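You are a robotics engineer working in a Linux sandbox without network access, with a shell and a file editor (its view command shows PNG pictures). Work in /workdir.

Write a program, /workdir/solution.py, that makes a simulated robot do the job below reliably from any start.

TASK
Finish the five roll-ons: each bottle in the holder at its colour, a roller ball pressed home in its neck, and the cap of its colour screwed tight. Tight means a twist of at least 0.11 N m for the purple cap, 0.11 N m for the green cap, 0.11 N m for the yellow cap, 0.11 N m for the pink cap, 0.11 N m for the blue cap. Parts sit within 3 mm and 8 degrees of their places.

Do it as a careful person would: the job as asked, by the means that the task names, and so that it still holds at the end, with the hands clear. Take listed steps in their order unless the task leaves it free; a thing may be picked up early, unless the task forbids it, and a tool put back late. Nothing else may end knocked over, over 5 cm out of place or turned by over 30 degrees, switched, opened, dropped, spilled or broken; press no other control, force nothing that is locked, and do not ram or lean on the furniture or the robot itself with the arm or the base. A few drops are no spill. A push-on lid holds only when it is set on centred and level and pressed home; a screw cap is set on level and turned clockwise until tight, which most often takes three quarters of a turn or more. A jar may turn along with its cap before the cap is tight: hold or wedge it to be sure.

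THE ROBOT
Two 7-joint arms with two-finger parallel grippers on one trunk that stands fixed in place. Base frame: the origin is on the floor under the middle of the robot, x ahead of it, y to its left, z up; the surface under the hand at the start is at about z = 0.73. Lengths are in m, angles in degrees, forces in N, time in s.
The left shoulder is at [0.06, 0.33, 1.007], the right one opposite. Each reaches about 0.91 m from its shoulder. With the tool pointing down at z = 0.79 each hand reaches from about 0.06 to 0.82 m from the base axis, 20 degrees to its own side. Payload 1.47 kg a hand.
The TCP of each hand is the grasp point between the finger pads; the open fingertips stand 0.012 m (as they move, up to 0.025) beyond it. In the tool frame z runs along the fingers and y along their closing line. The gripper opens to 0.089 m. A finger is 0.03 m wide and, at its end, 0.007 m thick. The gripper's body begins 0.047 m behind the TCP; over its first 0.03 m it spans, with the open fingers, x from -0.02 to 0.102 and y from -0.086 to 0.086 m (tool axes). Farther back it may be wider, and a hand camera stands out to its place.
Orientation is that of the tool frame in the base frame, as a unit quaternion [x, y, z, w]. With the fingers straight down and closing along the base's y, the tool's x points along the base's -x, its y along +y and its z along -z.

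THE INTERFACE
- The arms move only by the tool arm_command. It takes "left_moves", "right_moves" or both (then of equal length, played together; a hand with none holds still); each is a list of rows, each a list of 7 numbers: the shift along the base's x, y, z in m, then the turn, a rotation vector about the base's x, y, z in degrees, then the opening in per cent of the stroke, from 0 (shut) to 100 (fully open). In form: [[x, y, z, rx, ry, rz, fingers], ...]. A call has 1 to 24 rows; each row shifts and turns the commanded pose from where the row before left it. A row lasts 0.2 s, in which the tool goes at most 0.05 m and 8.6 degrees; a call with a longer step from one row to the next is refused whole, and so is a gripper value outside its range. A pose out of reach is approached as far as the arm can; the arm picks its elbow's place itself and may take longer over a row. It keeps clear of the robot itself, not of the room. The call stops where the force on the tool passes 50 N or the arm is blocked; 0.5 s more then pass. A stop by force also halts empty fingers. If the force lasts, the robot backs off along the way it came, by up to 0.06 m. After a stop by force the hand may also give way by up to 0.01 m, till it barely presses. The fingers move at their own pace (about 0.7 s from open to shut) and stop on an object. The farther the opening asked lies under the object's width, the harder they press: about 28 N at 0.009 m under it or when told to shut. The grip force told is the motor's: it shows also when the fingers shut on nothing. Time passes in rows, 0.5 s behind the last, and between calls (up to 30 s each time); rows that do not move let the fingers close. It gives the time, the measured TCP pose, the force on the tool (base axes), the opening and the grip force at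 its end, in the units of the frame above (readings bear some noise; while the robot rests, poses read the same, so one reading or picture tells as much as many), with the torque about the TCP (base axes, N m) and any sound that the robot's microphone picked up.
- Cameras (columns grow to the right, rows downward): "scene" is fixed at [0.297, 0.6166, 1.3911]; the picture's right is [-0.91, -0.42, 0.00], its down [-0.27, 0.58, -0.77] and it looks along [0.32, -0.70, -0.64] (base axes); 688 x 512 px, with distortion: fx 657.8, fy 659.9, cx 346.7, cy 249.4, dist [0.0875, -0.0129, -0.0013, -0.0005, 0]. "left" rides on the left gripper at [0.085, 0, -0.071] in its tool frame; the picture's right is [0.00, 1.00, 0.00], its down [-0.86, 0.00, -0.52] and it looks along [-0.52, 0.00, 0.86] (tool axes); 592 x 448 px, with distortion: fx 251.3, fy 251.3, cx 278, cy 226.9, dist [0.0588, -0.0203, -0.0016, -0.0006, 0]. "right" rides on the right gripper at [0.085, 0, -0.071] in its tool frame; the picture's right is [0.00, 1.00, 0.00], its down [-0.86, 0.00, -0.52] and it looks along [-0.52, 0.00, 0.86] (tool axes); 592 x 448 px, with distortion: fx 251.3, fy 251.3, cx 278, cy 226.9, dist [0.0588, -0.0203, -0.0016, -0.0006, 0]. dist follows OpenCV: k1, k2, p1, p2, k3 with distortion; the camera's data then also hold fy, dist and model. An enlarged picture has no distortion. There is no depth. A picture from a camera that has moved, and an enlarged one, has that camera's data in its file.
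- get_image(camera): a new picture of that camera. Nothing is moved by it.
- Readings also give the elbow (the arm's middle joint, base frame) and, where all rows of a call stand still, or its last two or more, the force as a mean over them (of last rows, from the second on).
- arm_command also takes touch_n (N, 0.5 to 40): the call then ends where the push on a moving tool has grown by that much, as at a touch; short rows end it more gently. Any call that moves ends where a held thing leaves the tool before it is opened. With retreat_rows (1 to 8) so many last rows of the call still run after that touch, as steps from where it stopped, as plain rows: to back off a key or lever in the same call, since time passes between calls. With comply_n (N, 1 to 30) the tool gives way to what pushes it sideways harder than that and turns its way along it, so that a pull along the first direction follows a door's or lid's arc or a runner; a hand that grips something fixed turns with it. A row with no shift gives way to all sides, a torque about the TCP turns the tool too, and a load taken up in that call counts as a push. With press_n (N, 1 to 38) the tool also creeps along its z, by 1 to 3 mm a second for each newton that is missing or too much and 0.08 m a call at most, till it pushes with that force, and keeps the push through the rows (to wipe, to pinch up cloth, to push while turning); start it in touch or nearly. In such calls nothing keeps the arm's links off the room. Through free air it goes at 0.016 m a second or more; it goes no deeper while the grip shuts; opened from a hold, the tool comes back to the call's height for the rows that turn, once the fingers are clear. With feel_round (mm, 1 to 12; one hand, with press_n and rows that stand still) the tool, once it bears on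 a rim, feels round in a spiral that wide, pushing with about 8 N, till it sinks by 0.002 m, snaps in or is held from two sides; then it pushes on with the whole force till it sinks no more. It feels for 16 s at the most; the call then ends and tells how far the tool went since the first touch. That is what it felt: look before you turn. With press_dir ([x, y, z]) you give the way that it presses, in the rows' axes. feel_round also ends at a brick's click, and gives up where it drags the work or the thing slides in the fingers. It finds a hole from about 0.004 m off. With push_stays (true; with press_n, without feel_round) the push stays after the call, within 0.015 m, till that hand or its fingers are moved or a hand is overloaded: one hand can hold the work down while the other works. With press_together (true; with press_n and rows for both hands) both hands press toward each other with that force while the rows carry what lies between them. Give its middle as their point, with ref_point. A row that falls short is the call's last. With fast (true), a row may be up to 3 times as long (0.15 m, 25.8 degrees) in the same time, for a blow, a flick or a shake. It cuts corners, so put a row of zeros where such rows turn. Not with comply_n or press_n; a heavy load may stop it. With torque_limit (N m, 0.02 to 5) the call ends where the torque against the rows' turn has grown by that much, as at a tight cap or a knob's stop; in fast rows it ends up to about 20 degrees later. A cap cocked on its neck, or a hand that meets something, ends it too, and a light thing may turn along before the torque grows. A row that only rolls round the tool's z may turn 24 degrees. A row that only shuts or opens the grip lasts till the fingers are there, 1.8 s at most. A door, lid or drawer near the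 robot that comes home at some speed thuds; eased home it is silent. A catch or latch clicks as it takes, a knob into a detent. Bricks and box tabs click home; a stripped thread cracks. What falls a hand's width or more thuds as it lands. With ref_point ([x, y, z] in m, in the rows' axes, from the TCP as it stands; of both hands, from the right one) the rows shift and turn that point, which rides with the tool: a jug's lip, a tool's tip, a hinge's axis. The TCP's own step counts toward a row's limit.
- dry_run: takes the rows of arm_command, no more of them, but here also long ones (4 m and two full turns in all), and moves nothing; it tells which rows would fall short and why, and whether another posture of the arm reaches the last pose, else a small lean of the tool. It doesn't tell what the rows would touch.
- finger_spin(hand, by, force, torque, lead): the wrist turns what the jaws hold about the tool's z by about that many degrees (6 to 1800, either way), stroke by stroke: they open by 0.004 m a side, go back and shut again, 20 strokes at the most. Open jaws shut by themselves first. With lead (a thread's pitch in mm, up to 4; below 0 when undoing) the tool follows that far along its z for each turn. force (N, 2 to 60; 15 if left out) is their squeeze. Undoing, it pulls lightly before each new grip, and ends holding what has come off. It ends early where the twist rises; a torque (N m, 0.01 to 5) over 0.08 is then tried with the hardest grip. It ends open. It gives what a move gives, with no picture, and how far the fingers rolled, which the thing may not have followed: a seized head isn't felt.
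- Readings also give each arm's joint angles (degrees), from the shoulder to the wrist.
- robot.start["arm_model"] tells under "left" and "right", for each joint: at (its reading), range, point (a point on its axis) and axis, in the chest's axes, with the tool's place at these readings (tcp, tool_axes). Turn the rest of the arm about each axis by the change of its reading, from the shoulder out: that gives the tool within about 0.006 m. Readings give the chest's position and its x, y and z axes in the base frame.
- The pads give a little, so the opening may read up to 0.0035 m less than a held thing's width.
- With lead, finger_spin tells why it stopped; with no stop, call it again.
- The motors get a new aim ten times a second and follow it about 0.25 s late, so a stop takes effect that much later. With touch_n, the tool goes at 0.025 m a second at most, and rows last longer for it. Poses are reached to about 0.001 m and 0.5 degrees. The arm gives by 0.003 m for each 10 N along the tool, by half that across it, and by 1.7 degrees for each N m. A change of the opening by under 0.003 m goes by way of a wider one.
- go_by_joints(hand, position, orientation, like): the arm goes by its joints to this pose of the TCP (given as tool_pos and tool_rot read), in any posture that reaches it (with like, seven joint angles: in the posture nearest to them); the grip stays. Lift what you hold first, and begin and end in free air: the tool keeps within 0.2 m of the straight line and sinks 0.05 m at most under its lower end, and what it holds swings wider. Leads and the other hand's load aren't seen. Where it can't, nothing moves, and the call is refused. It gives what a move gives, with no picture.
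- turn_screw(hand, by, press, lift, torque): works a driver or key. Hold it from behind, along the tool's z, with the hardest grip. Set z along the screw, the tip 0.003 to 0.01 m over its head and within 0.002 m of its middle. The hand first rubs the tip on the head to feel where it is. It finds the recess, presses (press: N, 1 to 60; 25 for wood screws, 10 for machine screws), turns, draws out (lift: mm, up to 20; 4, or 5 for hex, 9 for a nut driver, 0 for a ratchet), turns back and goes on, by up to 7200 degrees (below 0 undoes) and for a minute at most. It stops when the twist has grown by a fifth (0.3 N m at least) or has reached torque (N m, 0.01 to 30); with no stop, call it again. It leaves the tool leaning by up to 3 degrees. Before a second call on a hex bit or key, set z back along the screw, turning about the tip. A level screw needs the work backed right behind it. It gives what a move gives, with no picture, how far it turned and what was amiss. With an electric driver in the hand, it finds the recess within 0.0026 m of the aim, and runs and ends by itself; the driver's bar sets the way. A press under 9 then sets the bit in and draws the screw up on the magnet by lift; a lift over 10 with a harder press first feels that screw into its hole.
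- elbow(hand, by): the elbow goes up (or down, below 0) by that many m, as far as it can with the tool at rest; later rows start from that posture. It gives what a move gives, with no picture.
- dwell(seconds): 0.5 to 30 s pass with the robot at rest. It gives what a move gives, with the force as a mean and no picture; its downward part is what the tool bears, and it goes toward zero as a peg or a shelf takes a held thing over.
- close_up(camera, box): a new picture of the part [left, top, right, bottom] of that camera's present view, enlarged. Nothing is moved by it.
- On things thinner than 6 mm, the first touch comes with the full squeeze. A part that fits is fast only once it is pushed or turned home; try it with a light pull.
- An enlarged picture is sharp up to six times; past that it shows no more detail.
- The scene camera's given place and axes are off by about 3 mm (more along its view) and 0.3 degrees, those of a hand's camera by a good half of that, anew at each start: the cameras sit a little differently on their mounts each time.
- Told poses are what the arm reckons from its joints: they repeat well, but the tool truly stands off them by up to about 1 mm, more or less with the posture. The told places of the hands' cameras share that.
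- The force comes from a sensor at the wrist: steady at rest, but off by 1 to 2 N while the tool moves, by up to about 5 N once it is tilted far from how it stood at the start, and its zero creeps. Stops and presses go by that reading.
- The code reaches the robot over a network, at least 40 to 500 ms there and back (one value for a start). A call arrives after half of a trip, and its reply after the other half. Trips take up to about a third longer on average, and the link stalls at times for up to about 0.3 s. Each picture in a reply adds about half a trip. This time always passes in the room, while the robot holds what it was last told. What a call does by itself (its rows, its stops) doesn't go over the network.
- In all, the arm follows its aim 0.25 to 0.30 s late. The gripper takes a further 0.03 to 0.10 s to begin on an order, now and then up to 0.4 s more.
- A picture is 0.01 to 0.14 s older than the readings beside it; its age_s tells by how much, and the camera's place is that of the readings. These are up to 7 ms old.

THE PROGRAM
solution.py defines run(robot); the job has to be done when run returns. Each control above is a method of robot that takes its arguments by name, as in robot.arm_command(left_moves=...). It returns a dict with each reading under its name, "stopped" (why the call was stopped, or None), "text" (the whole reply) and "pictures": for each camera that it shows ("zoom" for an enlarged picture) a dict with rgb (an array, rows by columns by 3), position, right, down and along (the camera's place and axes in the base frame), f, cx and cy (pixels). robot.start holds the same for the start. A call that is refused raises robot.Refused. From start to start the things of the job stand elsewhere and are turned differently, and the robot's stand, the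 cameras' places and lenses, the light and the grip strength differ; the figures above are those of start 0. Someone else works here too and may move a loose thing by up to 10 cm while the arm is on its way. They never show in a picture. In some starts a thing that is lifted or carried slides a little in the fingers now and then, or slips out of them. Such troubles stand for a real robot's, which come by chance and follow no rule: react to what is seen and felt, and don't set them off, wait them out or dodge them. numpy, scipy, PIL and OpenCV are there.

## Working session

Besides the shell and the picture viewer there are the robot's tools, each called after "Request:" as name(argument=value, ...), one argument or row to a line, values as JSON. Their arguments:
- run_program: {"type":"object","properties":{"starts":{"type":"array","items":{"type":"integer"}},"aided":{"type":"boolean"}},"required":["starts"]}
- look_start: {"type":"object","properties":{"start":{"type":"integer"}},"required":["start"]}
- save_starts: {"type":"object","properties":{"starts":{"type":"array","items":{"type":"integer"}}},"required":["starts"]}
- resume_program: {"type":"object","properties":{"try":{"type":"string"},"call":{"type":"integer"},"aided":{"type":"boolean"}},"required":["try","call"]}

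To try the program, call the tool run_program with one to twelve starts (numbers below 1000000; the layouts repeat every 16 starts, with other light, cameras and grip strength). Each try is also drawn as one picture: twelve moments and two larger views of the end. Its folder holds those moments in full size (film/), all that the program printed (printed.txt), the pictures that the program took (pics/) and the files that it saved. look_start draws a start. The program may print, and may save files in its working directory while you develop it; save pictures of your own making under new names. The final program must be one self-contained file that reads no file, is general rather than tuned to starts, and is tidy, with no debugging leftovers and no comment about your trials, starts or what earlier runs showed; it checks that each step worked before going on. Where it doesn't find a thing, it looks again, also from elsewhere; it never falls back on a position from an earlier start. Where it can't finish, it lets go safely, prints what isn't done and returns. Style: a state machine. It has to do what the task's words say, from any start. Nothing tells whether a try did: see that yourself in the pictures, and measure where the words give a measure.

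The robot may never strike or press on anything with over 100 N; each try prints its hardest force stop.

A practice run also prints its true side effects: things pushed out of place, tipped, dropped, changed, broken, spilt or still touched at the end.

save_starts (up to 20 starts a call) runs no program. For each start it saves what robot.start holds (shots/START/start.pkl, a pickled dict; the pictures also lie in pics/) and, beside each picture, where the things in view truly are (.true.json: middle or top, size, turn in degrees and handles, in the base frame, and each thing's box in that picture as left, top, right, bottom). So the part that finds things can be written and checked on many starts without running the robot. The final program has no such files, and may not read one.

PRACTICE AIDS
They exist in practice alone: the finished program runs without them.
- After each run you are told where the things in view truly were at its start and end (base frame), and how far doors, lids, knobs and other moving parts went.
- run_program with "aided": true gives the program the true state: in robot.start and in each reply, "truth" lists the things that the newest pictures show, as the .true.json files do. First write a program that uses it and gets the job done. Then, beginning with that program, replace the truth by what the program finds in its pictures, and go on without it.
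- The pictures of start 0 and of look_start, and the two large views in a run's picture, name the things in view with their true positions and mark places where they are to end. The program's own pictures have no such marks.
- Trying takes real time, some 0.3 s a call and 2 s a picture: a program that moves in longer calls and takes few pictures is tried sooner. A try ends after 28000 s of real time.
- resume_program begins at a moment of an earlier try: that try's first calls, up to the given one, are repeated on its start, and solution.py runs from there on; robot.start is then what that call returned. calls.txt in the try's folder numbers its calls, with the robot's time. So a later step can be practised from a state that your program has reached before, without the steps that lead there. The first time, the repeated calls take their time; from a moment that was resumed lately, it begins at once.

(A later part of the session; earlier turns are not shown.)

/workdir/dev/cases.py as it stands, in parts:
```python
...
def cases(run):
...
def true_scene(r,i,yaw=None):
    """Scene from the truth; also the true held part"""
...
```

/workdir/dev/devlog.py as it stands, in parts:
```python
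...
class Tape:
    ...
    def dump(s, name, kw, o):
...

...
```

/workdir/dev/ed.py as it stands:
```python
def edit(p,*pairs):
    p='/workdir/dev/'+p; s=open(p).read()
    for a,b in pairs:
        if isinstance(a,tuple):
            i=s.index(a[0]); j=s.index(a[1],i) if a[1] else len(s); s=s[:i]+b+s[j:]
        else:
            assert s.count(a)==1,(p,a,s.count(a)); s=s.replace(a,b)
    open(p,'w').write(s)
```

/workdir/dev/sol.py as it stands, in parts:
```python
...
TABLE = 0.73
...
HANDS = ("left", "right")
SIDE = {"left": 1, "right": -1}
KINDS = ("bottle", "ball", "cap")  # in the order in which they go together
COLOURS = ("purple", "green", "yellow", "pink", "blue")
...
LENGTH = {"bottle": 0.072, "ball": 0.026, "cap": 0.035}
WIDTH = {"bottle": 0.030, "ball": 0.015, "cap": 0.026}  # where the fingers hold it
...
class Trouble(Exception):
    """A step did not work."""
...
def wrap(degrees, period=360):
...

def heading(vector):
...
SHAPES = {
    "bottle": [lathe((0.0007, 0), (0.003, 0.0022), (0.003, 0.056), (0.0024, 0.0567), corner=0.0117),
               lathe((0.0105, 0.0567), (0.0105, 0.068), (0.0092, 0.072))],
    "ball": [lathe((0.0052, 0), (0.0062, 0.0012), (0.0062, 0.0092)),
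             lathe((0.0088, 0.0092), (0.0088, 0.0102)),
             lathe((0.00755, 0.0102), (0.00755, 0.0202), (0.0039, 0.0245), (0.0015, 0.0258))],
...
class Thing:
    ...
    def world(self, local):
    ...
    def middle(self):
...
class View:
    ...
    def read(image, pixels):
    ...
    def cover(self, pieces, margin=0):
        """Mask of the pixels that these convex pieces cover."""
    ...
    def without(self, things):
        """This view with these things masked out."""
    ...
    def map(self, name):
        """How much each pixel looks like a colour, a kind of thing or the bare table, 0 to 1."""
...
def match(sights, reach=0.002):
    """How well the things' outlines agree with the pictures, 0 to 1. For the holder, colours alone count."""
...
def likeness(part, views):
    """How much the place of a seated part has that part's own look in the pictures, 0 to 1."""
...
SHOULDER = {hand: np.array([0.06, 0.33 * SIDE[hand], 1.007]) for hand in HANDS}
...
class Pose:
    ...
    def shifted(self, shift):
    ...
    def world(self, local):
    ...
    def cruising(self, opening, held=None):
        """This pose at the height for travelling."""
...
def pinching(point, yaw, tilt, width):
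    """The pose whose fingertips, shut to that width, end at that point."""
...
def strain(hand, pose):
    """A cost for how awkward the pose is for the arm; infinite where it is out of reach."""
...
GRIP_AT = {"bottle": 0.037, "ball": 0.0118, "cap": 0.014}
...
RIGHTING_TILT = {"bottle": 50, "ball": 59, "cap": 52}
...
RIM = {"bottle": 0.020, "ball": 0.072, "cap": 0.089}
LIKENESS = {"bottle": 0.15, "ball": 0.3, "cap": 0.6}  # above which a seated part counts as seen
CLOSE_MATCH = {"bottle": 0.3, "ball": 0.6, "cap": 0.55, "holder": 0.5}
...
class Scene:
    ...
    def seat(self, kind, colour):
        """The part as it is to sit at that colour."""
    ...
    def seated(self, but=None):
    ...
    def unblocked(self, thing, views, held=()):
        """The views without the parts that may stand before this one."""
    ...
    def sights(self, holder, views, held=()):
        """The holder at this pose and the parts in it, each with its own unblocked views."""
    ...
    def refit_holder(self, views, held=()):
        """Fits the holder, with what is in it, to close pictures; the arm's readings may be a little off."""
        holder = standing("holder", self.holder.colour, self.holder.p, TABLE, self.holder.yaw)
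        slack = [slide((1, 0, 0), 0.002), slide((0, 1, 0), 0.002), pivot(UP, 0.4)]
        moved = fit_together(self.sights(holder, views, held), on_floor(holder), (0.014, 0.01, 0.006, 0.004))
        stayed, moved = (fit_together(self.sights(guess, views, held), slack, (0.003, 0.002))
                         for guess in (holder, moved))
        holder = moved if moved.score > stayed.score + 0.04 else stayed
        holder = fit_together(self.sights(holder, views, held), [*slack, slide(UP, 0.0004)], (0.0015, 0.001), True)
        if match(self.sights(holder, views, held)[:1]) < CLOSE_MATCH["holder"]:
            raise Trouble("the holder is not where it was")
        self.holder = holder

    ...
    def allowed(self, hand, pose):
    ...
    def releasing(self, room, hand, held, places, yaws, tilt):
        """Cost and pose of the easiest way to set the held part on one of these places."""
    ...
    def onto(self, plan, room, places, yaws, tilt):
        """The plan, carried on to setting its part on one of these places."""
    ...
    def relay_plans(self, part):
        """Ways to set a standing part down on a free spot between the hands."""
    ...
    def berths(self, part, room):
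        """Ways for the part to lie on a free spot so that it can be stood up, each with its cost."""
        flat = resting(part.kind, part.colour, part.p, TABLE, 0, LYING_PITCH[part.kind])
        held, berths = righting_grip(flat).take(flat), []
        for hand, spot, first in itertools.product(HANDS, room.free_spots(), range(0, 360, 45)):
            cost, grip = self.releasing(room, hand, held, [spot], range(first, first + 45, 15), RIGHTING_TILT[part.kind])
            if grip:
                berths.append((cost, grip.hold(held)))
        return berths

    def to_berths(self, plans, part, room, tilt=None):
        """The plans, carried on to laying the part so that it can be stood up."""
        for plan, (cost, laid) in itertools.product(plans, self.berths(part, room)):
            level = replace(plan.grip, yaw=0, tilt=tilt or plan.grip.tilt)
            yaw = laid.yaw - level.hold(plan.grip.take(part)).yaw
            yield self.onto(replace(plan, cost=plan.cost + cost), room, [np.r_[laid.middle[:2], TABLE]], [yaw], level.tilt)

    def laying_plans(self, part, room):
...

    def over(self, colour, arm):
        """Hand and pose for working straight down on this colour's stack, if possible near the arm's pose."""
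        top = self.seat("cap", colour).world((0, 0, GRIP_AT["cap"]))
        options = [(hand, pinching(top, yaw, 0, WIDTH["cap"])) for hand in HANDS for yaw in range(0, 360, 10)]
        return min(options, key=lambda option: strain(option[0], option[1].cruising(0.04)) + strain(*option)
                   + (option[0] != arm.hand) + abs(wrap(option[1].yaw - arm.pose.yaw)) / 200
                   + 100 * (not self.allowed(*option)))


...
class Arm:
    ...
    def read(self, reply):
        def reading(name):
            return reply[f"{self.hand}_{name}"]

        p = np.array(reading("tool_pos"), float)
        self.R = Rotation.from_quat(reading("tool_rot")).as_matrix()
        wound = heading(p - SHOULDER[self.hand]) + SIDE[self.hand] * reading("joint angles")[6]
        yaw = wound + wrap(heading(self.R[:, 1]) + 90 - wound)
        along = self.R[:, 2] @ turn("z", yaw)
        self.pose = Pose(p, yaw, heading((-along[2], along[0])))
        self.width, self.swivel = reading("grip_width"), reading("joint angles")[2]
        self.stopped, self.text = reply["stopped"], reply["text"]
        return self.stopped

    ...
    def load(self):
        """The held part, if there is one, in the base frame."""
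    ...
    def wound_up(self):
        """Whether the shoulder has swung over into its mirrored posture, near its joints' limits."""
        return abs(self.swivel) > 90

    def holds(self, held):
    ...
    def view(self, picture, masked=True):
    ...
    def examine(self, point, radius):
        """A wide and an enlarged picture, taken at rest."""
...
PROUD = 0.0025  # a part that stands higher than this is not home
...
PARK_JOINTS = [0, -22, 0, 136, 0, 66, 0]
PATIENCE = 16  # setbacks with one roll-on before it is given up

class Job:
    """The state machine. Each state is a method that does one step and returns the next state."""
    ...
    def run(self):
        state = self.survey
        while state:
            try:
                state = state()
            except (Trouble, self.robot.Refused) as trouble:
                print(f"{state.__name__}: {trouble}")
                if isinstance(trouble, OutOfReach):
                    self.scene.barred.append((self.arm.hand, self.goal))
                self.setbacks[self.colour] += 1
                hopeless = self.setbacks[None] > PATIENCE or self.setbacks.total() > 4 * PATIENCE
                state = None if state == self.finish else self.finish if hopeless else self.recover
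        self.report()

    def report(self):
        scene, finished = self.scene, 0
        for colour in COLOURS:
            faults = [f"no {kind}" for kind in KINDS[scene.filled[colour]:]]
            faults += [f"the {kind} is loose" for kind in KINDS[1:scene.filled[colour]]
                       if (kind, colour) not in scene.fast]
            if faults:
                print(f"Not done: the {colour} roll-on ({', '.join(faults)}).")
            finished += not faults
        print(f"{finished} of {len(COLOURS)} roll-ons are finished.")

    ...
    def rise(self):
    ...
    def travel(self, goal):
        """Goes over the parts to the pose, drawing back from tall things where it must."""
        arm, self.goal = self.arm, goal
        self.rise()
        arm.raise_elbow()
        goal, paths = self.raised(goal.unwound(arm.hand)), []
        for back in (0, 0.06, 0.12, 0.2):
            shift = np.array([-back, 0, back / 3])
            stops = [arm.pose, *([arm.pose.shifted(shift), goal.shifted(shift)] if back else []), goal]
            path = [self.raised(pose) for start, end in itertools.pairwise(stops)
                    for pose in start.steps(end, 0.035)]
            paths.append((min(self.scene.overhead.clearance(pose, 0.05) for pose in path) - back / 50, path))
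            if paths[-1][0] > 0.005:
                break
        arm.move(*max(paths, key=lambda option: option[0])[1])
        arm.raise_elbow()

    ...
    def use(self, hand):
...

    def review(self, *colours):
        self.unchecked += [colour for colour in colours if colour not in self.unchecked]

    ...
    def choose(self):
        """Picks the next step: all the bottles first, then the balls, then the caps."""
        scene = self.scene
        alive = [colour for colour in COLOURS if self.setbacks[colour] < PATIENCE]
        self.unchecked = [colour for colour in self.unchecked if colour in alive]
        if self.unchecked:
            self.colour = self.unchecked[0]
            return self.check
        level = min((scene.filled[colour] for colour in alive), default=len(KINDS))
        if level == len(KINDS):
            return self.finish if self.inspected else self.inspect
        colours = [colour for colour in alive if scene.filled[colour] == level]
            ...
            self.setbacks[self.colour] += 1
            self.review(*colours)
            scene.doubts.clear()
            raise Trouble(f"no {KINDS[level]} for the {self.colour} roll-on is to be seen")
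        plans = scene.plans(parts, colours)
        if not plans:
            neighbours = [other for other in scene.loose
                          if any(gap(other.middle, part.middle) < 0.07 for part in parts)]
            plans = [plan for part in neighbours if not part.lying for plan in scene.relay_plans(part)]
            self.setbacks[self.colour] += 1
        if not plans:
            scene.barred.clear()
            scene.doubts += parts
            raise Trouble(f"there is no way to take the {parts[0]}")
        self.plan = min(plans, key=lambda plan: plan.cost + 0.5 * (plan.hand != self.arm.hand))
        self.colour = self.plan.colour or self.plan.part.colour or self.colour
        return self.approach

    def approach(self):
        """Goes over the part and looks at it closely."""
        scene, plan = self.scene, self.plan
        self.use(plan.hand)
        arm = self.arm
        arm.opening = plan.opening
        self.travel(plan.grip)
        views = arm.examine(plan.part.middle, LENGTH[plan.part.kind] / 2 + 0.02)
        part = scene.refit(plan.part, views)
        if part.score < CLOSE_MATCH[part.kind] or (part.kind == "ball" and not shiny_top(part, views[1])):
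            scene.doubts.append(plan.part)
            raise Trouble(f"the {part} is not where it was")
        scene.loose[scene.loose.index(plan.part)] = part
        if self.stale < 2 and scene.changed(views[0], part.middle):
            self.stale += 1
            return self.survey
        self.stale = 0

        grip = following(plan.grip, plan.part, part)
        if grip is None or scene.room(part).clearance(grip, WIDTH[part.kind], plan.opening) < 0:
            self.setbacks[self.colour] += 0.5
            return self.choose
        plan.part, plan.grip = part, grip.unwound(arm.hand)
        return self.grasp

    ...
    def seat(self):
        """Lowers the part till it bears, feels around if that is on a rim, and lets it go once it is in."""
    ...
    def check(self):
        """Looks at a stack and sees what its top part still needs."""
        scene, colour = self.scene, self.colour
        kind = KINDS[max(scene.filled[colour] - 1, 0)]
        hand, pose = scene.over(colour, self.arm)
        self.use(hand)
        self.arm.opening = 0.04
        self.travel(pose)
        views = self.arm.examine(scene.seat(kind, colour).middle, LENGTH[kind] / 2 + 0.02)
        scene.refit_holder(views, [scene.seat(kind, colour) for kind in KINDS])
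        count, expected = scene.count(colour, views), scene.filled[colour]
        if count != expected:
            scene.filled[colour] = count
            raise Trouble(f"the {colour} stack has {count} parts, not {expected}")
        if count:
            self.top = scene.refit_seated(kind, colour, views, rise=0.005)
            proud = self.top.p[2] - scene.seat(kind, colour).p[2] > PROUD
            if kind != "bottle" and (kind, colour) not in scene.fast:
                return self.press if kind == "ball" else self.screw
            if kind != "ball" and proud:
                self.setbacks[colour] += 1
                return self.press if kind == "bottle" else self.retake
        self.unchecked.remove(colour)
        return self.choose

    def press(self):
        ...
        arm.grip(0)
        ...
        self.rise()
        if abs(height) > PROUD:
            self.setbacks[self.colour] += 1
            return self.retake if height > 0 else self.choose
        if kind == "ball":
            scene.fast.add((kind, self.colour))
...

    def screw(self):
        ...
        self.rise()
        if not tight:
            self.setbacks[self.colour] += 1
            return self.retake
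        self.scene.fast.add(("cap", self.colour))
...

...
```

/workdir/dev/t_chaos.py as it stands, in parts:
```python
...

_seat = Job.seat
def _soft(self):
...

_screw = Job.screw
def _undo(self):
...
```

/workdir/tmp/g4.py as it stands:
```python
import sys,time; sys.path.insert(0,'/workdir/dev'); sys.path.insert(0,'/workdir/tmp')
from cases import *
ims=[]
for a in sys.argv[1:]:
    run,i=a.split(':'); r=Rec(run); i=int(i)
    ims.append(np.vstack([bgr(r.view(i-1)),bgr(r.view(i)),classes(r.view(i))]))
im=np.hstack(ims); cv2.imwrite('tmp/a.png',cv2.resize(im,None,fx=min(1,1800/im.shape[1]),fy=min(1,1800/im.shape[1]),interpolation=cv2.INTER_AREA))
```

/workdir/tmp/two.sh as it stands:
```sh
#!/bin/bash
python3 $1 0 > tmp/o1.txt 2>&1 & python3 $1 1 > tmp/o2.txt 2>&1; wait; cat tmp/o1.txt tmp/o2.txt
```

```bash
cd /workdir && cat > /tmp/q.py <<'EOF'
import pickle,numpy as np
np.set_printoptions(precision=2,suppress=True,linewidth=200)
O=pickle.load(open('tmp/a11_0.pkl','rb'))+pickle.load(open('tmp/a11_1.pkl','rb'))
print(len(O))
for n in range(4):
    A=np.array([o[3]+o[4] for o in O if o[2]==n]); print(n,len(A)); print(np.percentile(A,[0,2,10,50,90,98,100],axis=0))
for o in O:
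    if (o[0],o[1]) in (('018_start42',412),('018_start36',303),('018_start36',326)) or (o[2]==0) or (o[2]>0 and (o[3][0]<0.3 or o[4][3]<0.42)): print(o[0],o[1],o[2],np.array(o[3]),np.array(o[4]))
EOF
python3 /tmp/q.py
```

```text
395
0 22
[[ 0.    0.    0.   -0.02 -0.09 -0.04 -0.02]
 [ 0.    0.04  0.   -0.01 -0.08 -0.02 -0.01]
 [ 0.    0.18  0.    0.   -0.05  0.    0.  ]
 [ 0.    0.61  0.13  0.08  0.1   0.02  0.08]
 [ 0.02  0.96  0.23  0.27  0.24  0.11  0.27]
 [ 0.09  0.98  0.33  0.31  0.25  0.15  0.31]
 [ 0.14  0.98  0.33  0.34  0.26  0.16  0.34]]
1 126
[[ 0.03  0.    0.    0.29 -0.19 -0.05  0.29]
 [ 0.41  0.    0.    0.51 -0.17 -0.04  0.51]
 [ 0.63  0.    0.    0.59 -0.12 -0.03  0.59]
 [ 0.81  0.01  0.    0.73 -0.03  0.    0.73]
 [ 0.94  0.06  0.01  0.89  0.12  0.    0.89]
 [ 0.97  0.1   0.02  0.93  0.21  0.01  0.93]
 [ 0.99  0.38  0.03  0.95  0.71  0.01  0.95]]
2 111
[[ 0.5   0.34  0.    0.38  0.28 -0.08  0.32]
 [ 0.61  0.43  0.    0.49  0.3  -0.05  0.4 ]
 [ 0.64  0.55  0.    0.54  0.42 -0.02  0.43]
 [ 0.83  0.72  0.    0.7   0.64  0.    0.56]
 [ 0.95  0.85  0.01  0.83  0.79  0.    0.67]
 [ 0.97  0.88  0.02  0.88  0.91  0.    0.71]
 [ 0.99  0.91  0.2   0.91  0.92  0.15  0.77]]
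3 136
[[0.5  0.   0.76 0.35 0.   0.74 0.31]
 [0.57 0.   0.79 0.44 0.   0.77 0.37]
 [0.66 0.   0.85 0.53 0.   0.85 0.43]
 [0.82 0.   0.91 0.7  0.   0.94 0.55]
 [0.93 0.09 0.96 0.83 0.   0.98 0.65]
 [0.98 0.2  0.98 0.91 0.   0.99 0.68]
 [0.99 0.69 0.99 0.94 0.   1.   0.7 ]]
016_start16 97 0 [0.   0.18 0.31] [ 0.12 -0.03  0.14  0.12]
016_start23 185 0 [0.   0.19 0.19] [ 0.15 -0.04  0.02  0.15]
016_start23 266 2 [0.63 0.65 0.  ] [0.5  0.52 0.   0.41]
016_start23 460 3 [0.64 0.   0.9 ] [0.49 0.   0.97 0.4 ]
017_start18 169 0 [0.   0.62 0.23] [ 0.26 -0.05  0.16  0.26]
017_start20 115 0 [0.   0.79 0.  ] [0.1  0.18 0.   0.1 ]
017_start20 153 0 [0.   0.77 0.  ] [0.03 0.15 0.   0.03]
017_start20 216 1 [0.29 0.   0.  ] [ 0.74 -0.01  0.    0.74]
017_start20 349 0 [0.   0.93 0.04] [0.   0.26 0.02 0.  ]
018_start34 116 0 [0.   0.   0.33] [0.27 0.   0.07 0.27]
018_start36 303 0 [0.   0.4  0.11] [0.27 0.24 0.12 0.27]
018_start36 326 0 [0.14 0.61 0.15] [0.16 0.21 0.03 0.16]
018_start42 63 0 [0.   0.96 0.  ] [0.02 0.02 0.   0.02]
018_start42 98 0 [0.01 0.98 0.02] [-0.02  0.19 -0.04 -0.02]
018_start42 157 0 [0.02 0.82 0.05] [ 0.03  0.14 -0.01  0.03]
018_start42 412 1 [0.03 0.01 0.  ] [ 0.4 -0.1  0.   0.4]
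018_start42 434 1 [0.27 0.   0.01] [ 0.29  0.   -0.03  0.29]
018_start44 1218 3 [0.59 0.   0.91] [0.35 0.   0.94 0.31]
016_start17 184 0 [0.   0.3  0.17] [0.09 0.06 0.01 0.09]
016_start17 294 2 [0.7  0.78 0.  ] [ 0.41  0.69 -0.    0.33]
016_start17 391 2 [0.61 0.69 0.  ] [0.49 0.62 0.   0.41]
016_start17 504 3 [0.54 0.   0.93] [0.44 0.   0.94 0.35]
016_start24 343 3 [0.58 0.   0.9 ] [0.5  0.   0.93 0.39]
016_start24 418 3 [0.63 0.   0.93] [0.45 0.   0.84 0.38]
016_start31 199 2 [0.66 0.87 0.  ] [0.51 0.7  0.   0.42]
016_start31 321 3 [0.64 0.   0.91] [0.47 0.   0.96 0.39]
017_start19 119 0 [0.   0.19 0.18] [ 0.08 -0.01  0.02  0.08]
017_start19 541 3 [0.67 0.   0.9 ] [0.51 0.   0.98 0.42]
017_start21 333 2 [0.67 0.7  0.  ] [0.49 0.6  0.   0.4 ]
017_start21 723 3 [0.66 0.   0.89] [0.45 0.   0.93 0.38]
017_start21 748 3 [0.55 0.   0.92] [0.42 0.   0.77 0.36]
017_start25 63 0 [0.03 0.91 0.07] [0.04 0.14 0.02 0.04]
017_start25 98 0 [0.   0.33 0.17] [ 0.08 -0.09  0.02  0.08]
017_start25 132 0 [0.   0.47 0.15] [0.01 0.07 0.06 0.01]
017_start25 249 0 [0.   0.1  0.21] [ 0.34 -0.02  0.01  0.34]
017_start25 610 2 [0.95 0.46 0.01] [ 0.6   0.42 -0.02  0.41]
018_start35 117 0 [0.   0.18 0.19] [ 0.08 -0.06  0.02  0.08]
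018_start35 397 2 [0.61 0.67 0.02] [ 0.51  0.6  -0.    0.41]
018_start35 440 2 [0.65 0.87 0.  ] [0.51 0.75 0.   0.41]
018_start35 563 3 [0.63 0.   0.89] [0.44 0.   0.93 0.37]
018_start41 337 2 [0.63 0.68 0.  ] [ 0.38  0.62 -0.03  0.32]
018_start43 116 0 [0.   0.97 0.  ] [0.   0.14 0.   0.  ]
018_start43 262 0 [0.   0.88 0.  ] [0.01 0.17 0.   0.01]
018_start43 449 2 [0.5  0.74 0.  ] [0.49 0.71 0.   0.4 ]
018_start43 660 3 [0.5  0.   0.83] [0.47 0.   0.85 0.39]
018_start46 120 0 [0.  0.8 0. ] [0.16 0.24 0.   0.16]
```

```bash
cd /workdir && python3 tmp/g4.py 018_start42:412 018_start42:434 017_start25:249 018_start36:326
```

```text
(no output)
```

View /workdir/tmp/a.png

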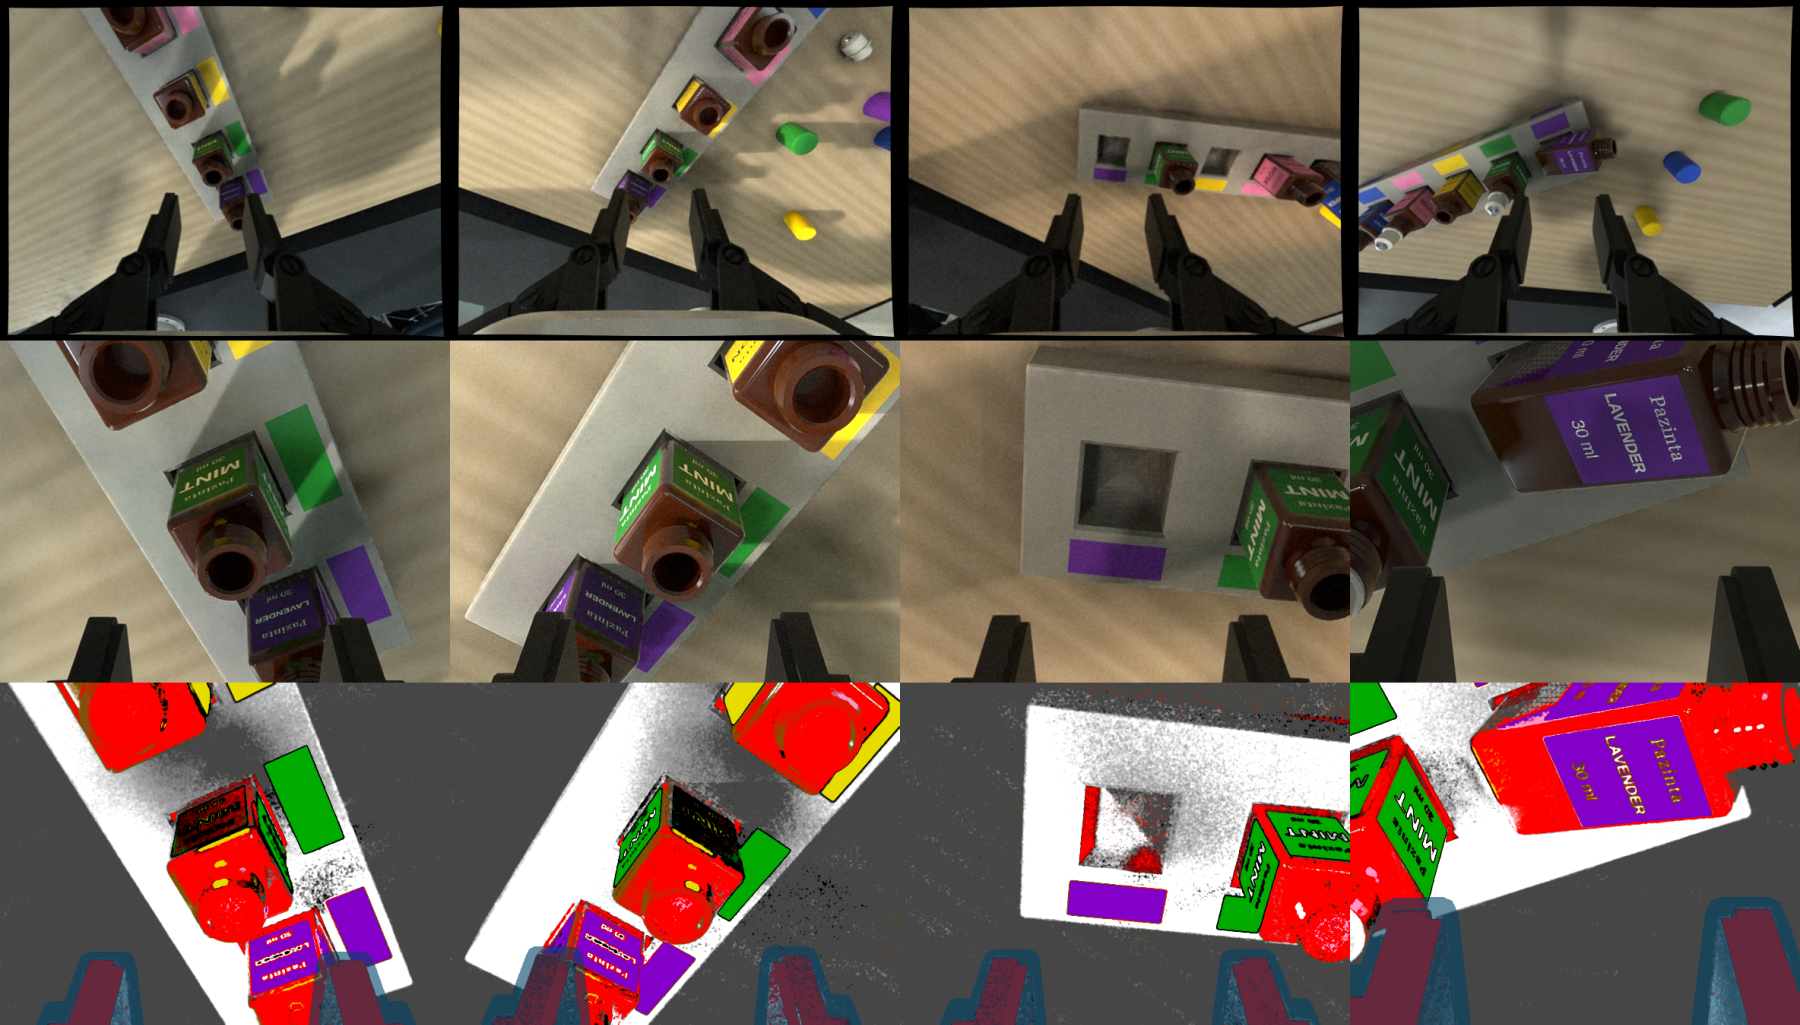

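```bash
cd /workdir && cat > tmp/a12.py <<'EOF'
import sys,time; sys.path.insert(0,'/workdir/dev')
from cases import *
import sol
RUNS=[x.split('/')[-1] for x in sorted(glob.glob('/workdir/runs/01[678]_*'))][int(sys.argv[1])::2]; out=[]
def like(part,views,pieces,name):
    return float(np.concatenate([np.zeros(1)]+[v.map(name)[v.cover(map(part.world,pieces))&(v.clear>.9)] for v in views]).mean())
for run in RUNS:
    r,C=cases(run); y0=float(re.search(r'holder .*? yaw (\S+)',' '.join(r.log[:30]))[1]); seen=set()
    for i,st,col in C:
        if st!='CHECK': continue
        sc,held=true_scene(r,i,y0); key=(col,sc.filled[col],r.L[i][1]['camera'])
        if key in seen and sc.filled[col]>0 and not (run,i) in (('018_start42',412),('018_start36',303),('018_start36',326)): continue
        seen.add(key); V=[r.view(i-1),r.view(i)]
        try: sc.refit_holder(V,[sc.seat(k,col) for k in KINDS])
        except Trouble: print('holder lost',run,i); continue
        n=sc.filled[col]; b=sc.seat('bottle',col)
        others=sc.seated(but=col)+[sc.seat(k,col) for k in KINDS[1:]]
        W=[v.without(others) for v in V]
        body=[np.maximum(SHAPES['bottle'][0],(-1,-1,0.02))]; sh=[np.maximum(SHAPES['bottle'][0],(-1,-1,0.055))]
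        L=[float(likeness(b,sc.unblocked(b,V))),like(b,W,body,col+' bottle'),like(b,W,body,'white'),like(b,W,body,'table'),like(b,W,sh,'glass')]
        U=sc.unblocked(b,V,[sc.seat(k,col) for k in KINDS[1:]])
        f=sol.labels; sol.labels=lambda *a:[]
        L+=[match([(b,U)],0.003),match([(b,W)],0.003)]
        sol.labels=f
        L+=[match([(b,U)],0.003)]
        out.append((run,i,n,L,[]))
pickle.dump(out,open(f'tmp/a12_{sys.argv[1]}.pkl','wb'))
EOF
time tmp/two.sh tmp/a12.py; cat > /tmp/q.py <<'EOF'
import pickle,numpy as np
np.set_printoptions(precision=2,suppress=True,linewidth=200)
O=pickle.load(open('tmp/a12_0.pkl','rb'))+pickle.load(open('tmp/a12_1.pkl','rb'))
print(len(O))
for n in range(4):
    A=np.array([o[3]+o[4] for o in O if o[2]==n]); print(n,len(A)); print(np.percentile(A,[0,2,10,50,90,98,100],axis=0))
for o in O:
    if (o[0],o[1]) in (('018_start42',412),('018_start36',303),('018_start36',326)) or (o[2]==0 and o[3][1]>.3) or (o[2]>0 and (o[3][0]<0.3 or o[3][1]<0.6)): print(o[0],o[1],o[2],np.array(o[3]),np.array(o[4]))
EOF
python3 /tmp/q.py
```

```text
412
0 39
[[ 0.    0.02  0.05  0.    0.01 -0.09 -0.09 -0.08]
 [ 0.    0.05  0.06  0.    0.01 -0.08 -0.08 -0.05]
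 [ 0.    0.09  0.06  0.01  0.06  0.01  0.01  0.  ]
 [ 0.    0.36  0.39  0.08  0.35  0.17  0.17  0.08]
 [ 0.13  0.85  0.74  0.33  0.47  0.33  0.33  0.21]
 [ 0.14  0.87  0.8   0.48  0.52  0.68  0.68  0.31]
 [ 0.14  0.88  0.87  0.58  0.56  0.77  0.77  0.35]]
1 126
[[ 0.03  0.31  0.    0.    0.47  0.01 -0.07  0.18]
 [ 0.41  0.65  0.    0.01  0.63  0.24  0.19  0.43]
 [ 0.63  0.7   0.01  0.02  0.78  0.37  0.35  0.53]
 [ 0.81  0.86  0.04  0.04  0.88  0.62  0.62  0.75]
 [ 0.94  0.9   0.15  0.07  0.94  0.88  0.88  0.92]
 [ 0.97  0.94  0.25  0.09  0.96  0.92  0.92  0.95]
 [ 0.99  0.97  0.39  0.1   0.97  0.93  0.93  0.96]]
2 111
[[0.5  0.62 0.01 0.   0.61 0.27 0.13 0.39]
 [0.61 0.66 0.01 0.01 0.69 0.33 0.28 0.44]
 [0.64 0.73 0.01 0.01 0.77 0.39 0.35 0.49]
 [0.83 0.84 0.05 0.04 0.88 0.59 0.59 0.69]
 [0.95 0.92 0.21 0.07 0.94 0.85 0.85 0.87]
 [0.97 0.95 0.31 0.09 0.95 0.89 0.88 0.91]
 [0.99 0.96 0.39 0.1  0.97 0.9  0.89 0.92]]
3 136
[[0.5  0.61 0.   0.   0.64 0.11 0.11 0.36]
 [0.57 0.66 0.01 0.01 0.71 0.29 0.25 0.43]
 [0.66 0.72 0.02 0.02 0.75 0.37 0.35 0.49]
 [0.82 0.84 0.05 0.04 0.86 0.55 0.54 0.69]
 [0.93 0.92 0.21 0.08 0.93 0.84 0.84 0.86]
 [0.98 0.95 0.33 0.1  0.96 0.9  0.9  0.92]
 [0.99 0.96 0.54 0.11 0.97 0.93 0.93 0.95]]
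016_start23 185 0 [0.   0.34 0.42 0.   0.35 0.1  0.1  0.04] []
016_start23 219 0 [0.   0.36 0.39 0.   0.37 0.1  0.1  0.04] []
017_start20 216 1 [0.29 0.78 0.06 0.03 0.88 0.92 0.92 0.57] []
017_start20 349 0 [0.   0.48 0.31 0.08 0.46 0.04 0.03 0.01] []
018_start34 116 0 [0.   0.48 0.17 0.32 0.56 0.77 0.77 0.35] []
018_start36 303 0 [0.   0.77 0.1  0.01 0.23 0.34 0.37 0.29] []
018_start36 326 0 [0.14 0.85 0.06 0.08 0.37 0.26 0.27 0.18] []
018_start36 335 0 [0.13 0.86 0.06 0.07 0.37 0.3  0.31 0.22] []
018_start36 344 0 [0.13 0.85 0.06 0.08 0.37 0.27 0.26 0.19] []
018_start36 353 0 [0.13 0.85 0.06 0.08 0.37 0.25 0.24 0.18] []
018_start36 362 0 [0.13 0.85 0.06 0.08 0.38 0.25 0.24 0.17] []
018_start36 371 0 [0.13 0.85 0.06 0.08 0.37 0.29 0.27 0.21] []
018_start36 380 0 [0.14 0.84 0.07 0.08 0.37 0.29 0.28 0.18] []
018_start36 389 0 [0.13 0.88 0.05 0.05 0.37 0.28 0.3  0.2 ] []
018_start36 398 0 [0.13 0.85 0.07 0.08 0.37 0.29 0.29 0.2 ] []
018_start36 407 0 [0.13 0.86 0.06 0.08 0.37 0.29 0.29 0.2 ] []
018_start36 416 0 [0.13 0.85 0.07 0.08 0.36 0.26 0.25 0.18] []
018_start36 425 0 [0.12 0.85 0.06 0.08 0.37 0.28 0.26 0.19] []
018_start36 434 0 [0.13 0.85 0.07 0.08 0.37 0.29 0.26 0.2 ] []
018_start42 412 1 [0.03 0.41 0.01 0.06 0.72 0.58 0.51 0.28] []
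018_start42 434 1 [ 0.27  0.31  0.01  0.06  0.47  0.01 -0.07  0.18] []
017_start25 132 0 [0.   0.77 0.23 0.09 0.5  0.09 0.11 0.04] []
017_start25 475 0 [0.   0.79 0.26 0.1  0.5  0.06 0.13 0.  ] []
018_start46 120 0 [0.   0.41 0.33 0.01 0.48 0.65 0.65 0.3 ] []
real	2m21.481s
user	4m34.444s
sys	0m1.852s
```

```bash
cd /workdir && python3 dev/tape.py 018_start44 1088 1100 | cut -c1-330; grep -n "^\[10[89][0-9]\|^\[11[0-9][0-9]" runs/018_start44/dev.txt | cut -c1-220 | head -50
```

```text
1088 close_up l 1 [0 0 0 0 0 0] 0 {'box': [190, 209, 359, 337]}     
1089 arm_command l 3 [ 0.001 -0.     0.001 -0.007 -0.007  0.   ] 0 {} [0.3736, 0.083, 0.8816] [15.4, 12.7, -0.5, 124.6, 44.1, 79.2, -143.3] 0.0251  ["left joints allow a turn about the tool's z of: [30.0, -320.0]"]
1090 arm_command l 23 [-0.001  0.    -0.114 -0.007 -0.007  0.   ] 0 {'touch_n': 5} [0.3725, 0.0826, 0.7673] [14.9, 28.2, 1.4, 124.2, 47.7, 67.7, -153.5] 0.0251  ["left joints allow a turn about the tool's z of: [20.0, -340.0]"]
1091 arm_command l 23 [ 0.     0.001 -0.016 -0.007 -0.007  0.   ] 0 {'touch_n': 3} [0.3731, 0.0831, 0.759] [14.8, 29.5, 1.6, 123.8, 47.9, 67.0, -154.2] 0.0251 stopped in row 16 (left hand): the force on the tool changed by as muc ["left joints allow a turn about the tool's z of: [20.0, -340.0]"]
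1092 arm_command l 2 [0. 0. 0. 0. 0. 0.] 41 {} [0.3728, 0.0832, 0.759] [14.8, 29.5, 1.6, 123.8, 47.8, 67.1, -154.2] 0.0363  ["left joints allow a turn about the tool's z of: [20.0, -340.0]"]
1093 arm_command l 8 [ 0.     0.     0.119 -0.062 -0.063  0.   ] 41 {} [0.3727, 0.0831, 0.8777] [13.4, 13.2, 1.6, 124.8, 43.8, 78.6, -143.4] 0.0363  ["left joints allow a turn about the tool's z of: [30.0, -320.0]"]
1094 arm_command l 24 [ -0.026  -0.026  -0.     -0.115  -0.125 180.236] 46 {} [0.3462, 0.0566, 0.877] [100.4, 46.2, -39.6, 100.7, 157.1, -64.0, -55.2] 0.0416  ["left joints allow a turn about the tool's z of: [140.0, -240.0]"]
1095 elbow l 1 [0 0 0 0 0 0] 0 {'by': 0.1} [0.3461, 0.0566, 0.8772] [86.7, 40.5, -19.4, 102.4, 143.4, -68.9, -43.0] 0.0416  
1096 dwell r 1 [0 0 0 0 0 0] 0 {'seconds': 0.5} [0.3, -0.4493, 1.0002] [-5.1, -44.7, -16.5, 146.9, -11.6, 76.6, -14.4] 0.0  
1097 get_image l 1 [0 0 0 0 0 0] 0 {}     
1098 close_up l 1 [0 0 0 0 0 0] 0 {'box': [224, 257, 329, 336]}     
1099 arm_command l 3 [ 0.001  0.001  0.    -0.317  0.165  0.51 ] 46 {} [0.3473, 0.0569, 0.8782] [86.2, 40.4, -19.4, 102.0, 143.9, -69.1, -43.6] 0.0416  ["left joints allow a turn about the tool's z of: [150.0, -240.0]"]
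1100 arm_command l 24 [-0.     0.    -0.12  -0.008 -0.318  0.027] 46 {'touch_n': 5} [0.3472, 0.0571, 0.7581] [85.4, 56.8, -16.7, 98.2, 144.3, -60.1, -33.9] 0.0416  ["left joints allow a turn about the tool's z of: [160.0, -230.0]"]
745:[1080 1930.0]     refit green cap [ 0.3598 -0.0004  0.7475] yaw 0 tilt 180.0 score 0.96 | err [-0.2  0.6  0.5] true yaw -61 tilt 180
746:[1080 1930.0] GRASP green left
747:[1082 1937.3]     arm_command 5  [] [0.3707, -0.0116, 0.7661] [-1.4, -1.0, 0.4] 0.0413
748:[1084 1941.1] CARRY green left
749:[1085 1945.4] SET_DOWN green left
750:[1088 1946.6]     held green cap [0.359  0.0697 0.8638] yaw -135 tilt 90.5 score 0.98 | err [ 0.  -0.3 -0.2] true yaw 138 tilt 91 in hand [-1.5 -0.  25.2] w 0.0251
751:[1090 1953.7]     arm_command 5  [] [0.3725, 0.0826, 0.7673] [-0.7, -0.2, 0.0] 0.0251
752:[1091 1957.5]     arm_command 3 stopped in row 16 (left hand): the force on the tool changed by as much as was asked; the  [] [0.3731, 0.0831, 0.759] [-0.7, 0.2, 0.4] 0.0251
753:[1091 1957.5]     let go [0.2 0.2 0.6] w 0.0251
754:[1093 1961.0] PLAN green cap left cost 16.4 grip [0.3469 0.0566 0.7584] 45/52 open 0.040999999999999995 -> None [0.3734 0.1323 0.7658] 330/-38
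755:[1093 1961.0] APPROACH green left
756:[1095 1970.7]      elbow [86.7, 40.5, -19.4, 102.4, 143.4, -68.9, -43.0]
757:[1098 1971.9]     refit green cap [0.3597 0.0702 0.7429] yaw -134 tilt 90.0 score 0.99 | err [-0.3  0.2 -0.1] true yaw 135 tilt 90
758:[1098 1971.9] GRASP green left
759:[1100 1979.5]     arm_command 5  [] [0.3472, 0.0571, 0.7581] [-1.9, -1.8, 1.1] 0.0416
760:[1102 1983.3] CARRY green left
761:[1103 1987.5] SET_DOWN green left
762:[1106 1988.6]     held green cap [0.36   0.1398 0.8702] yaw -210 tilt 0.2 score 0.93 | err [-0.  -0.2  0.2] true yaw -15 tilt 0 in hand [-1.   0.  23.6] w 0.0251
763:[1108 1995.7]     arm_command 5  [] [0.3727, 0.1323, 0.7739] [-1.4, -1.1, -0.2] 0.0251
764:[1109 1999.6]     arm_command 3 stopped in row 16 (left hand): the force on the tool changed by as much as was asked; the  [] [0.3727, 0.1322, 0.7653] [-1.2, -0.9, 0.7] 0.0251
765:[1109 1999.6]     let go [-0.7 -0.1 -0.5] w 0.0251
766:[1111 2003.1] PLAN green cap left cost 0.0 grip [0.3594 0.1398 0.7691] 330/0 open 0.040999999999999995 -> green [0.568  0.0512 0.8391] 330/0
767:[1111 2003.1] APPROACH green left
768:[1113 2006.7]      elbow [-9.6, 18.5, 50.7, 117.2, 161.9, -52.3, -159.2]
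769:[1116 2007.8]     refit green cap [0.3593 0.1403 0.7475] yaw 0 tilt 0.0 score 0.98 | err [-0.7  0.3  0.5] true yaw -15 tilt 0
770:[1116 2007.8] GRASP green left
771:[1118 2015.0]     arm_command 5  [] [0.3595, 0.1405, 0.7696] [-0.6, -0.2, 0.3] 0.0416
772:[1120 2018.8] CARRY green left
773:[1121 2020.1]      elbow [-7.0, 15.7, 46.5, 115.8, 165.9, -54.0, -163.4]
774:[1123 2024.1]      elbow [22.2, 71.3, 50.4, 23.4, 132.8, -92.7, -170.0]
775:[1125 2026.7]      elbow [21.6, 71.1, 51.5, 24.5, 131.9, -92.4, -169.4]
776:[1127 2028.7]      elbow [21.4, 71.2, 52.7, 24.7, 130.8, -92.4, -169.1]
777:[1127 2028.7]   !! OutOfReach the left arm does not get to its place
778:[1127 2028.7] RECOVER green left
779:[1128 2029.9]      elbow [21.4, 71.2, 52.7, 24.7, 130.8, -92.4, -169.1]
780:[1130 2033.1]      elbow [42.0, 71.8, 59.4, 26.3, 125.0, -93.0, -166.7]
781:[1132 2035.1]      elbow [43.2, 72.2, 60.5, 25.5, 123.7, -93.2, -166.8]
782:[1134 2037.0]      elbow [43.7, 72.3, 61.4, 25.4, 122.8, -93.4, -166.6]
783:[1134 2037.0]   !! OutOfReach the left arm does not get to its place
784:[1134 2037.0] RECOVER green left
785:[1135 2038.2]      elbow [43.7, 72.3, 61.4, 25.4, 122.8, -93.4, -166.6]
786:[1137 2042.5]      elbow [-12.8, 16.0, 53.5, 117.2, 163.5, -53.1, -160.7]
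787:[1137 2042.5] SET_DOWN green left
788:[1140 2043.7]     held green cap [0.3599 0.1401 0.8695] yaw -0 tilt 1.4 score 0.97 | err [-0.1  0.1 -0.5] true yaw -15 tilt 1 in hand [ 0.   0.  22.2] w 0.0251
789:[1142 2050.7]     arm_command 5  [] [0.3594, 0.1409, 0.7774] [-0.5, -0.4, 0.1] 0.0251
790:[1143 2054.1]     arm_command 3 stopped in row 14 (left hand): the force on the tool changed by as much as was asked; the  [] [0.3592, 0.1404, 0.77] [-0.6, -0.2, 0.2] 0.0251
791:[1143 2054.1]     let go [-0.1  0.   0.3] w 0.0251
792:[1145 2057.7] SURVEY green left
793:[1146 2059.2]      elbow [0.0, 14.3, 38.0, 118.1, 168.1, -49.9, -165.3]
794:[1148 2062.5]      elbow [-52.2, 2.2, 64.2, 108.8, 175.8, -60.3, -166.3]
```

```bash
cd /workdir/dev && cat > /tmp/e.py <<'EOF'
from ed import edit
edit('s6_scene.py',
('LIKENESS = {"bottle": 0.15,','LIKENESS = {"bottle": 0.18,'),
('''        if match(self.sights(holder, views, held)[:1]) < CLOSE_MATCH["holder"]:''',
 '''        if max(holder.score, match(self.sights(holder, views, held)[:1])) < CLOSE_MATCH["holder"]:'''),
(('    def over(self, colour, arm):',None),
'''    def over(self, colour, arm, turned):
        """Hand and pose for working straight down on this colour's stack: near the arm's yaw, or turned from it."""
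        def cost(hand, pose):
            turning = abs(wrap(pose.yaw - arm.pose.yaw))
            return (strain(hand, pose) + strain(hand, pose.cruising(0.04)) + (hand != arm.hand) + turning / 200
                    + 10 * (turned and turning < 70) + 100 * (not self.allowed(hand, pose)))

        top = self.seat("cap", colour).world((0, 0, GRIP_AT["cap"]))
        options = [(hand, pinching(top, yaw, 0, WIDTH["cap"])) for hand in HANDS for yaw in range(0, 360, 10)]
        return min(options, key=lambda option: cost(*option))
'''),
('''            cost, grip = self.releasing(room, hand, held, [spot], range(first, first + 45, 15), RIGHTING_TILT[part.kind])
''','''            yaws = range(first, first + 45, 15)
            cost, grip = self.releasing(room, hand, held, [spot], yaws, RIGHTING_TILT[part.kind])
'''),
('''            yield self.onto(replace(plan, cost=plan.cost + cost), room, [np.r_[laid.middle[:2], TABLE]], [yaw], level.tilt)
''','''            place = np.r_[laid.middle[:2], TABLE]
            yield self.onto(replace(plan, cost=plan.cost + cost), room, [place], [yaw], level.tilt)
'''))
edit('s7_arm.py',
('''        wound = heading(p - SHOULDER[self.hand]) + SIDE[self.hand] * reading("joint angles")[6]
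''','''        _, _, self.swivel, _, _, self.bend, roll = reading("joint angles")
        wound = heading(p - SHOULDER[self.hand]) + SIDE[self.hand] * roll
'''),
('''        self.width, self.swivel = reading("grip_width"), reading("joint angles")[2]
        self.stopped, self.text = reply["stopped"], reply["text"]
''','''        self.width, self.stopped, self.text = reading("grip_width"), reply["stopped"], reply["text"]
'''),
('''        """Whether the shoulder has swung over into its mirrored posture, near its joints' limits."""
        return abs(self.swivel) > 90
''','''        """Whether the shoulder or the wrist has swung over into its mirrored posture, near its joints' limits."""
        return abs(self.swivel) > 90 or self.bend < 0
'''))
edit('s8_job.py',
('PATIENCE = 16  # setbacks with one roll-on before it is given up','STEEP = 45  # a hand that is tilted more is stood up before it turns, or its wrist may swing over\nPATIENCE = 12  # setbacks at one stage of a roll-on before it is given up'),
('''                self.setbacks[self.colour] += 1
                hopeless = self.setbacks[None] > PATIENCE or self.setbacks.total() > 4 * PATIENCE
''','''                self.set_back()
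                hopeless = not self.hopeful(None) or self.setbacks.total() > 6 * PATIENCE
'''),
('''    def report(self):
''','''    def set_back(self, weight=1.0):
        self.setbacks[self.colour, self.scene.filled.get(self.colour)] += weight

    def hopeful(self, colour):
        return self.setbacks[colour, self.scene.filled.get(colour)] < PATIENCE

    def report(self):
'''),
('''        for back in (0, 0.06, 0.12, 0.2):
            shift = np.array([-back, 0, back / 3])
            stops = [arm.pose, *([arm.pose.shifted(shift), goal.shifted(shift)] if back else []), goal]
''','''        ends = [replace(pose, tilt=0) if pose.tilt > STEEP else pose for pose in (arm.pose, goal)]
        for back in (0, 0.06, 0.12, 0.2):
            stops = [arm.pose, *(end.shifted(np.array([-back, 0, back / 3])) for end in ends), goal]
'''),
('''    def review(self, *colours):
''','''    def view_stack(self, turned):
        """Goes over the stack that is being worked on and takes close pictures of it."""
        scene, colour = self.scene, self.colour
        hand, pose = scene.over(colour, self.arm, turned)
        self.use(hand)
        self.arm.opening = 0.04
        self.travel(pose)
        top = scene.seat(KINDS[max(scene.filled[colour] - 1, 0)], colour)
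        views = self.arm.examine(top.middle, LENGTH[top.kind] / 2 + 0.02)
        scene.refit_holder(views, [scene.seat(kind, colour) for kind in KINDS])
        return views

    def review(self, *colours):
'''),
('alive = [colour for colour in COLOURS if self.setbacks[colour] < PATIENCE]','alive = [colour for colour in COLOURS if self.hopeful(colour)]'),
('''            self.setbacks[self.colour] += 1
            self.review(*colours)''','''            self.set_back()
            self.review(*colours)'''),
('''for plan in scene.relay_plans(part)]
            self.setbacks[self.colour] += 1
''','''for plan in scene.relay_plans(part)]
            self.set_back()
'''),
('''            self.setbacks[self.colour] += 0.5
            return self.choose''','''            self.set_back(0.5)
            return self.choose'''),
('''        self.setbacks[self.colour] += 0.5
        self.rise()''','''        self.set_back(0.5)
        self.rise()'''),
(('        """Looks at a stack and sees what its top part still needs."""','            self.top = scene.refit_seated'),
'''        """Looks at a stack, from a second side if it seems short, and sees what its top part still needs."""
        scene, colour = self.scene, self.colour
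        expected = scene.filled[colour]
        for turned in (False, True):
            views = self.view_stack(turned)
            count = scene.count(colour, views)
            if count >= expected:
                break
        if count != expected:
            scene.filled[colour] = count
            raise Trouble(f"the {colour} stack has {count} parts, not {expected}")
        if count:
            kind = KINDS[count - 1]
'''),
('''                self.setbacks[colour] += 1
                return self.press''','''                self.set_back()
                return self.press'''),
('''        if abs(height) > PROUD:
            self.setbacks[self.colour] += 1
            return self.retake if height > 0 else self.choose
''','''        if height < -PROUD:
            raise Trouble(f"the fingertips did not meet the {self.top}")
        if height > PROUD:
            self.set_back()
            return self.retake
'''),
('''        if not tight:
            self.setbacks[self.colour] += 1
''','''        if not tight:
            self.set_back()
'''))
s=open('/workdir/dev/t_chaos.py').read()
i=s.index('_seat = Job.seat'); j=s.index('_screw = Job.screw')
open('/workdir/dev/t_chaos.py','w').write(s[:i]+s[j:])
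EOF
PYTHONPATH=. python3 /tmp/e.py && ./build.sh dev && grep -n "setbacks" sol.py; awk 'length>120{print FILENAME": "FNR": "length}' s[0-9]_*.py; cd .. && python3 -c "import solution"; python3 -m pyflakes dev/sol.py 2>&1 | head
```

```text
1410:PATIENCE = 12  # setbacks at one stage of a roll-on before it is given up
1427:        self.setbacks = Counter()
1441:                hopeless = not self.hopeful(None) or self.setbacks.total() > 6 * PATIENCE
1446:        self.setbacks[self.colour, self.scene.filled.get(self.colour)] += weight
1449:        return self.setbacks[colour, self.scene.filled.get(colour)] < PATIENCE
python3.13: No module named pyflakes
```

```bash
cd /workdir && cmp <(cat dev/sol.py dev/devlog.py) solution.py && echo "dev build in place" && sed -n '/def check(self)/,/def screw/p' dev/s8_job.py && sed -n '/def travel/,/def park/p' dev/s8_job.py && ls runs | tail -3
```

```text
dev build in place
    def check(self):
        """Looks at a stack, from a second side if it seems short, and sees what its top part still needs."""
        scene, colour = self.scene, self.colour
        expected = scene.filled[colour]
        for turned in (False, True):
            views = self.view_stack(turned)
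            count = scene.count(colour, views)
            if count >= expected:
                break
        if count != expected:
            scene.filled[colour] = count
            raise Trouble(f"the {colour} stack has {count} parts, not {expected}")
        if count:
            kind = KINDS[count - 1]
            self.top = scene.refit_seated(kind, colour, views, rise=0.005)
            proud = self.top.p[2] - scene.seat(kind, colour).p[2] > PROUD
            if kind != "bottle" and (kind, colour) not in scene.fast:
                return self.press if kind == "ball" else self.screw
            if kind != "ball" and proud:
                self.set_back()
                return self.press if kind == "bottle" else self.retake
        self.unchecked.remove(colour)
        return self.choose

    def press(self):
        """Pushes the top part home with the shut fingertips, and feels whether it got there."""
        arm, scene, kind = self.arm, self.scene, self.top.kind
        top = np.r_[self.top.p[:2], scene.seat(kind, self.colour).p[2] + LENGTH[kind]]
        home = pinching(top, arm.pose.yaw, 0, 0)
        arm.grip(0)
        arm.move(self.raised(home))
        arm.creep(home.shifted(UP * 0.01), touch=5)
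        arm.creep(home.shifted(-UP * 0.035), touch=PRESS_FORCE, step=0.001)
        height = arm.pose.p[2] - home.p[2]
        self.rise()
        if height < -PROUD:
            raise Trouble(f"the fingertips did not meet the {self.top}")
        if height > PROUD:
            self.set_back()
            return self.retake
        if kind == "ball":
            scene.fast.add((kind, self.colour))
        return self.choose

    def screw(self):
    def travel(self, goal):
        """Goes over the parts to the pose, drawing back from tall things where it must."""
        arm, self.goal = self.arm, goal
        self.rise()
        arm.raise_elbow()
        goal, paths = self.raised(goal.unwound(arm.hand)), []
        ends = [replace(pose, tilt=0) if pose.tilt > STEEP else pose for pose in (arm.pose, goal)]
        for back in (0, 0.06, 0.12, 0.2):
            stops = [arm.pose, *(end.shifted(np.array([-back, 0, back / 3])) for end in ends), goal]
            path = [self.raised(pose) for start, end in itertools.pairwise(stops)
                    for pose in start.steps(end, 0.035)]
            paths.append((min(self.scene.overhead.clearance(pose, 0.05) for pose in path) - back / 50, path))
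            if paths[-1][0] > 0.005:
                break
        arm.move(*max(paths, key=lambda option: option[0])[1])
        arm.raise_elbow()

    def park(self):
018_start43
018_start44
018_start46
```

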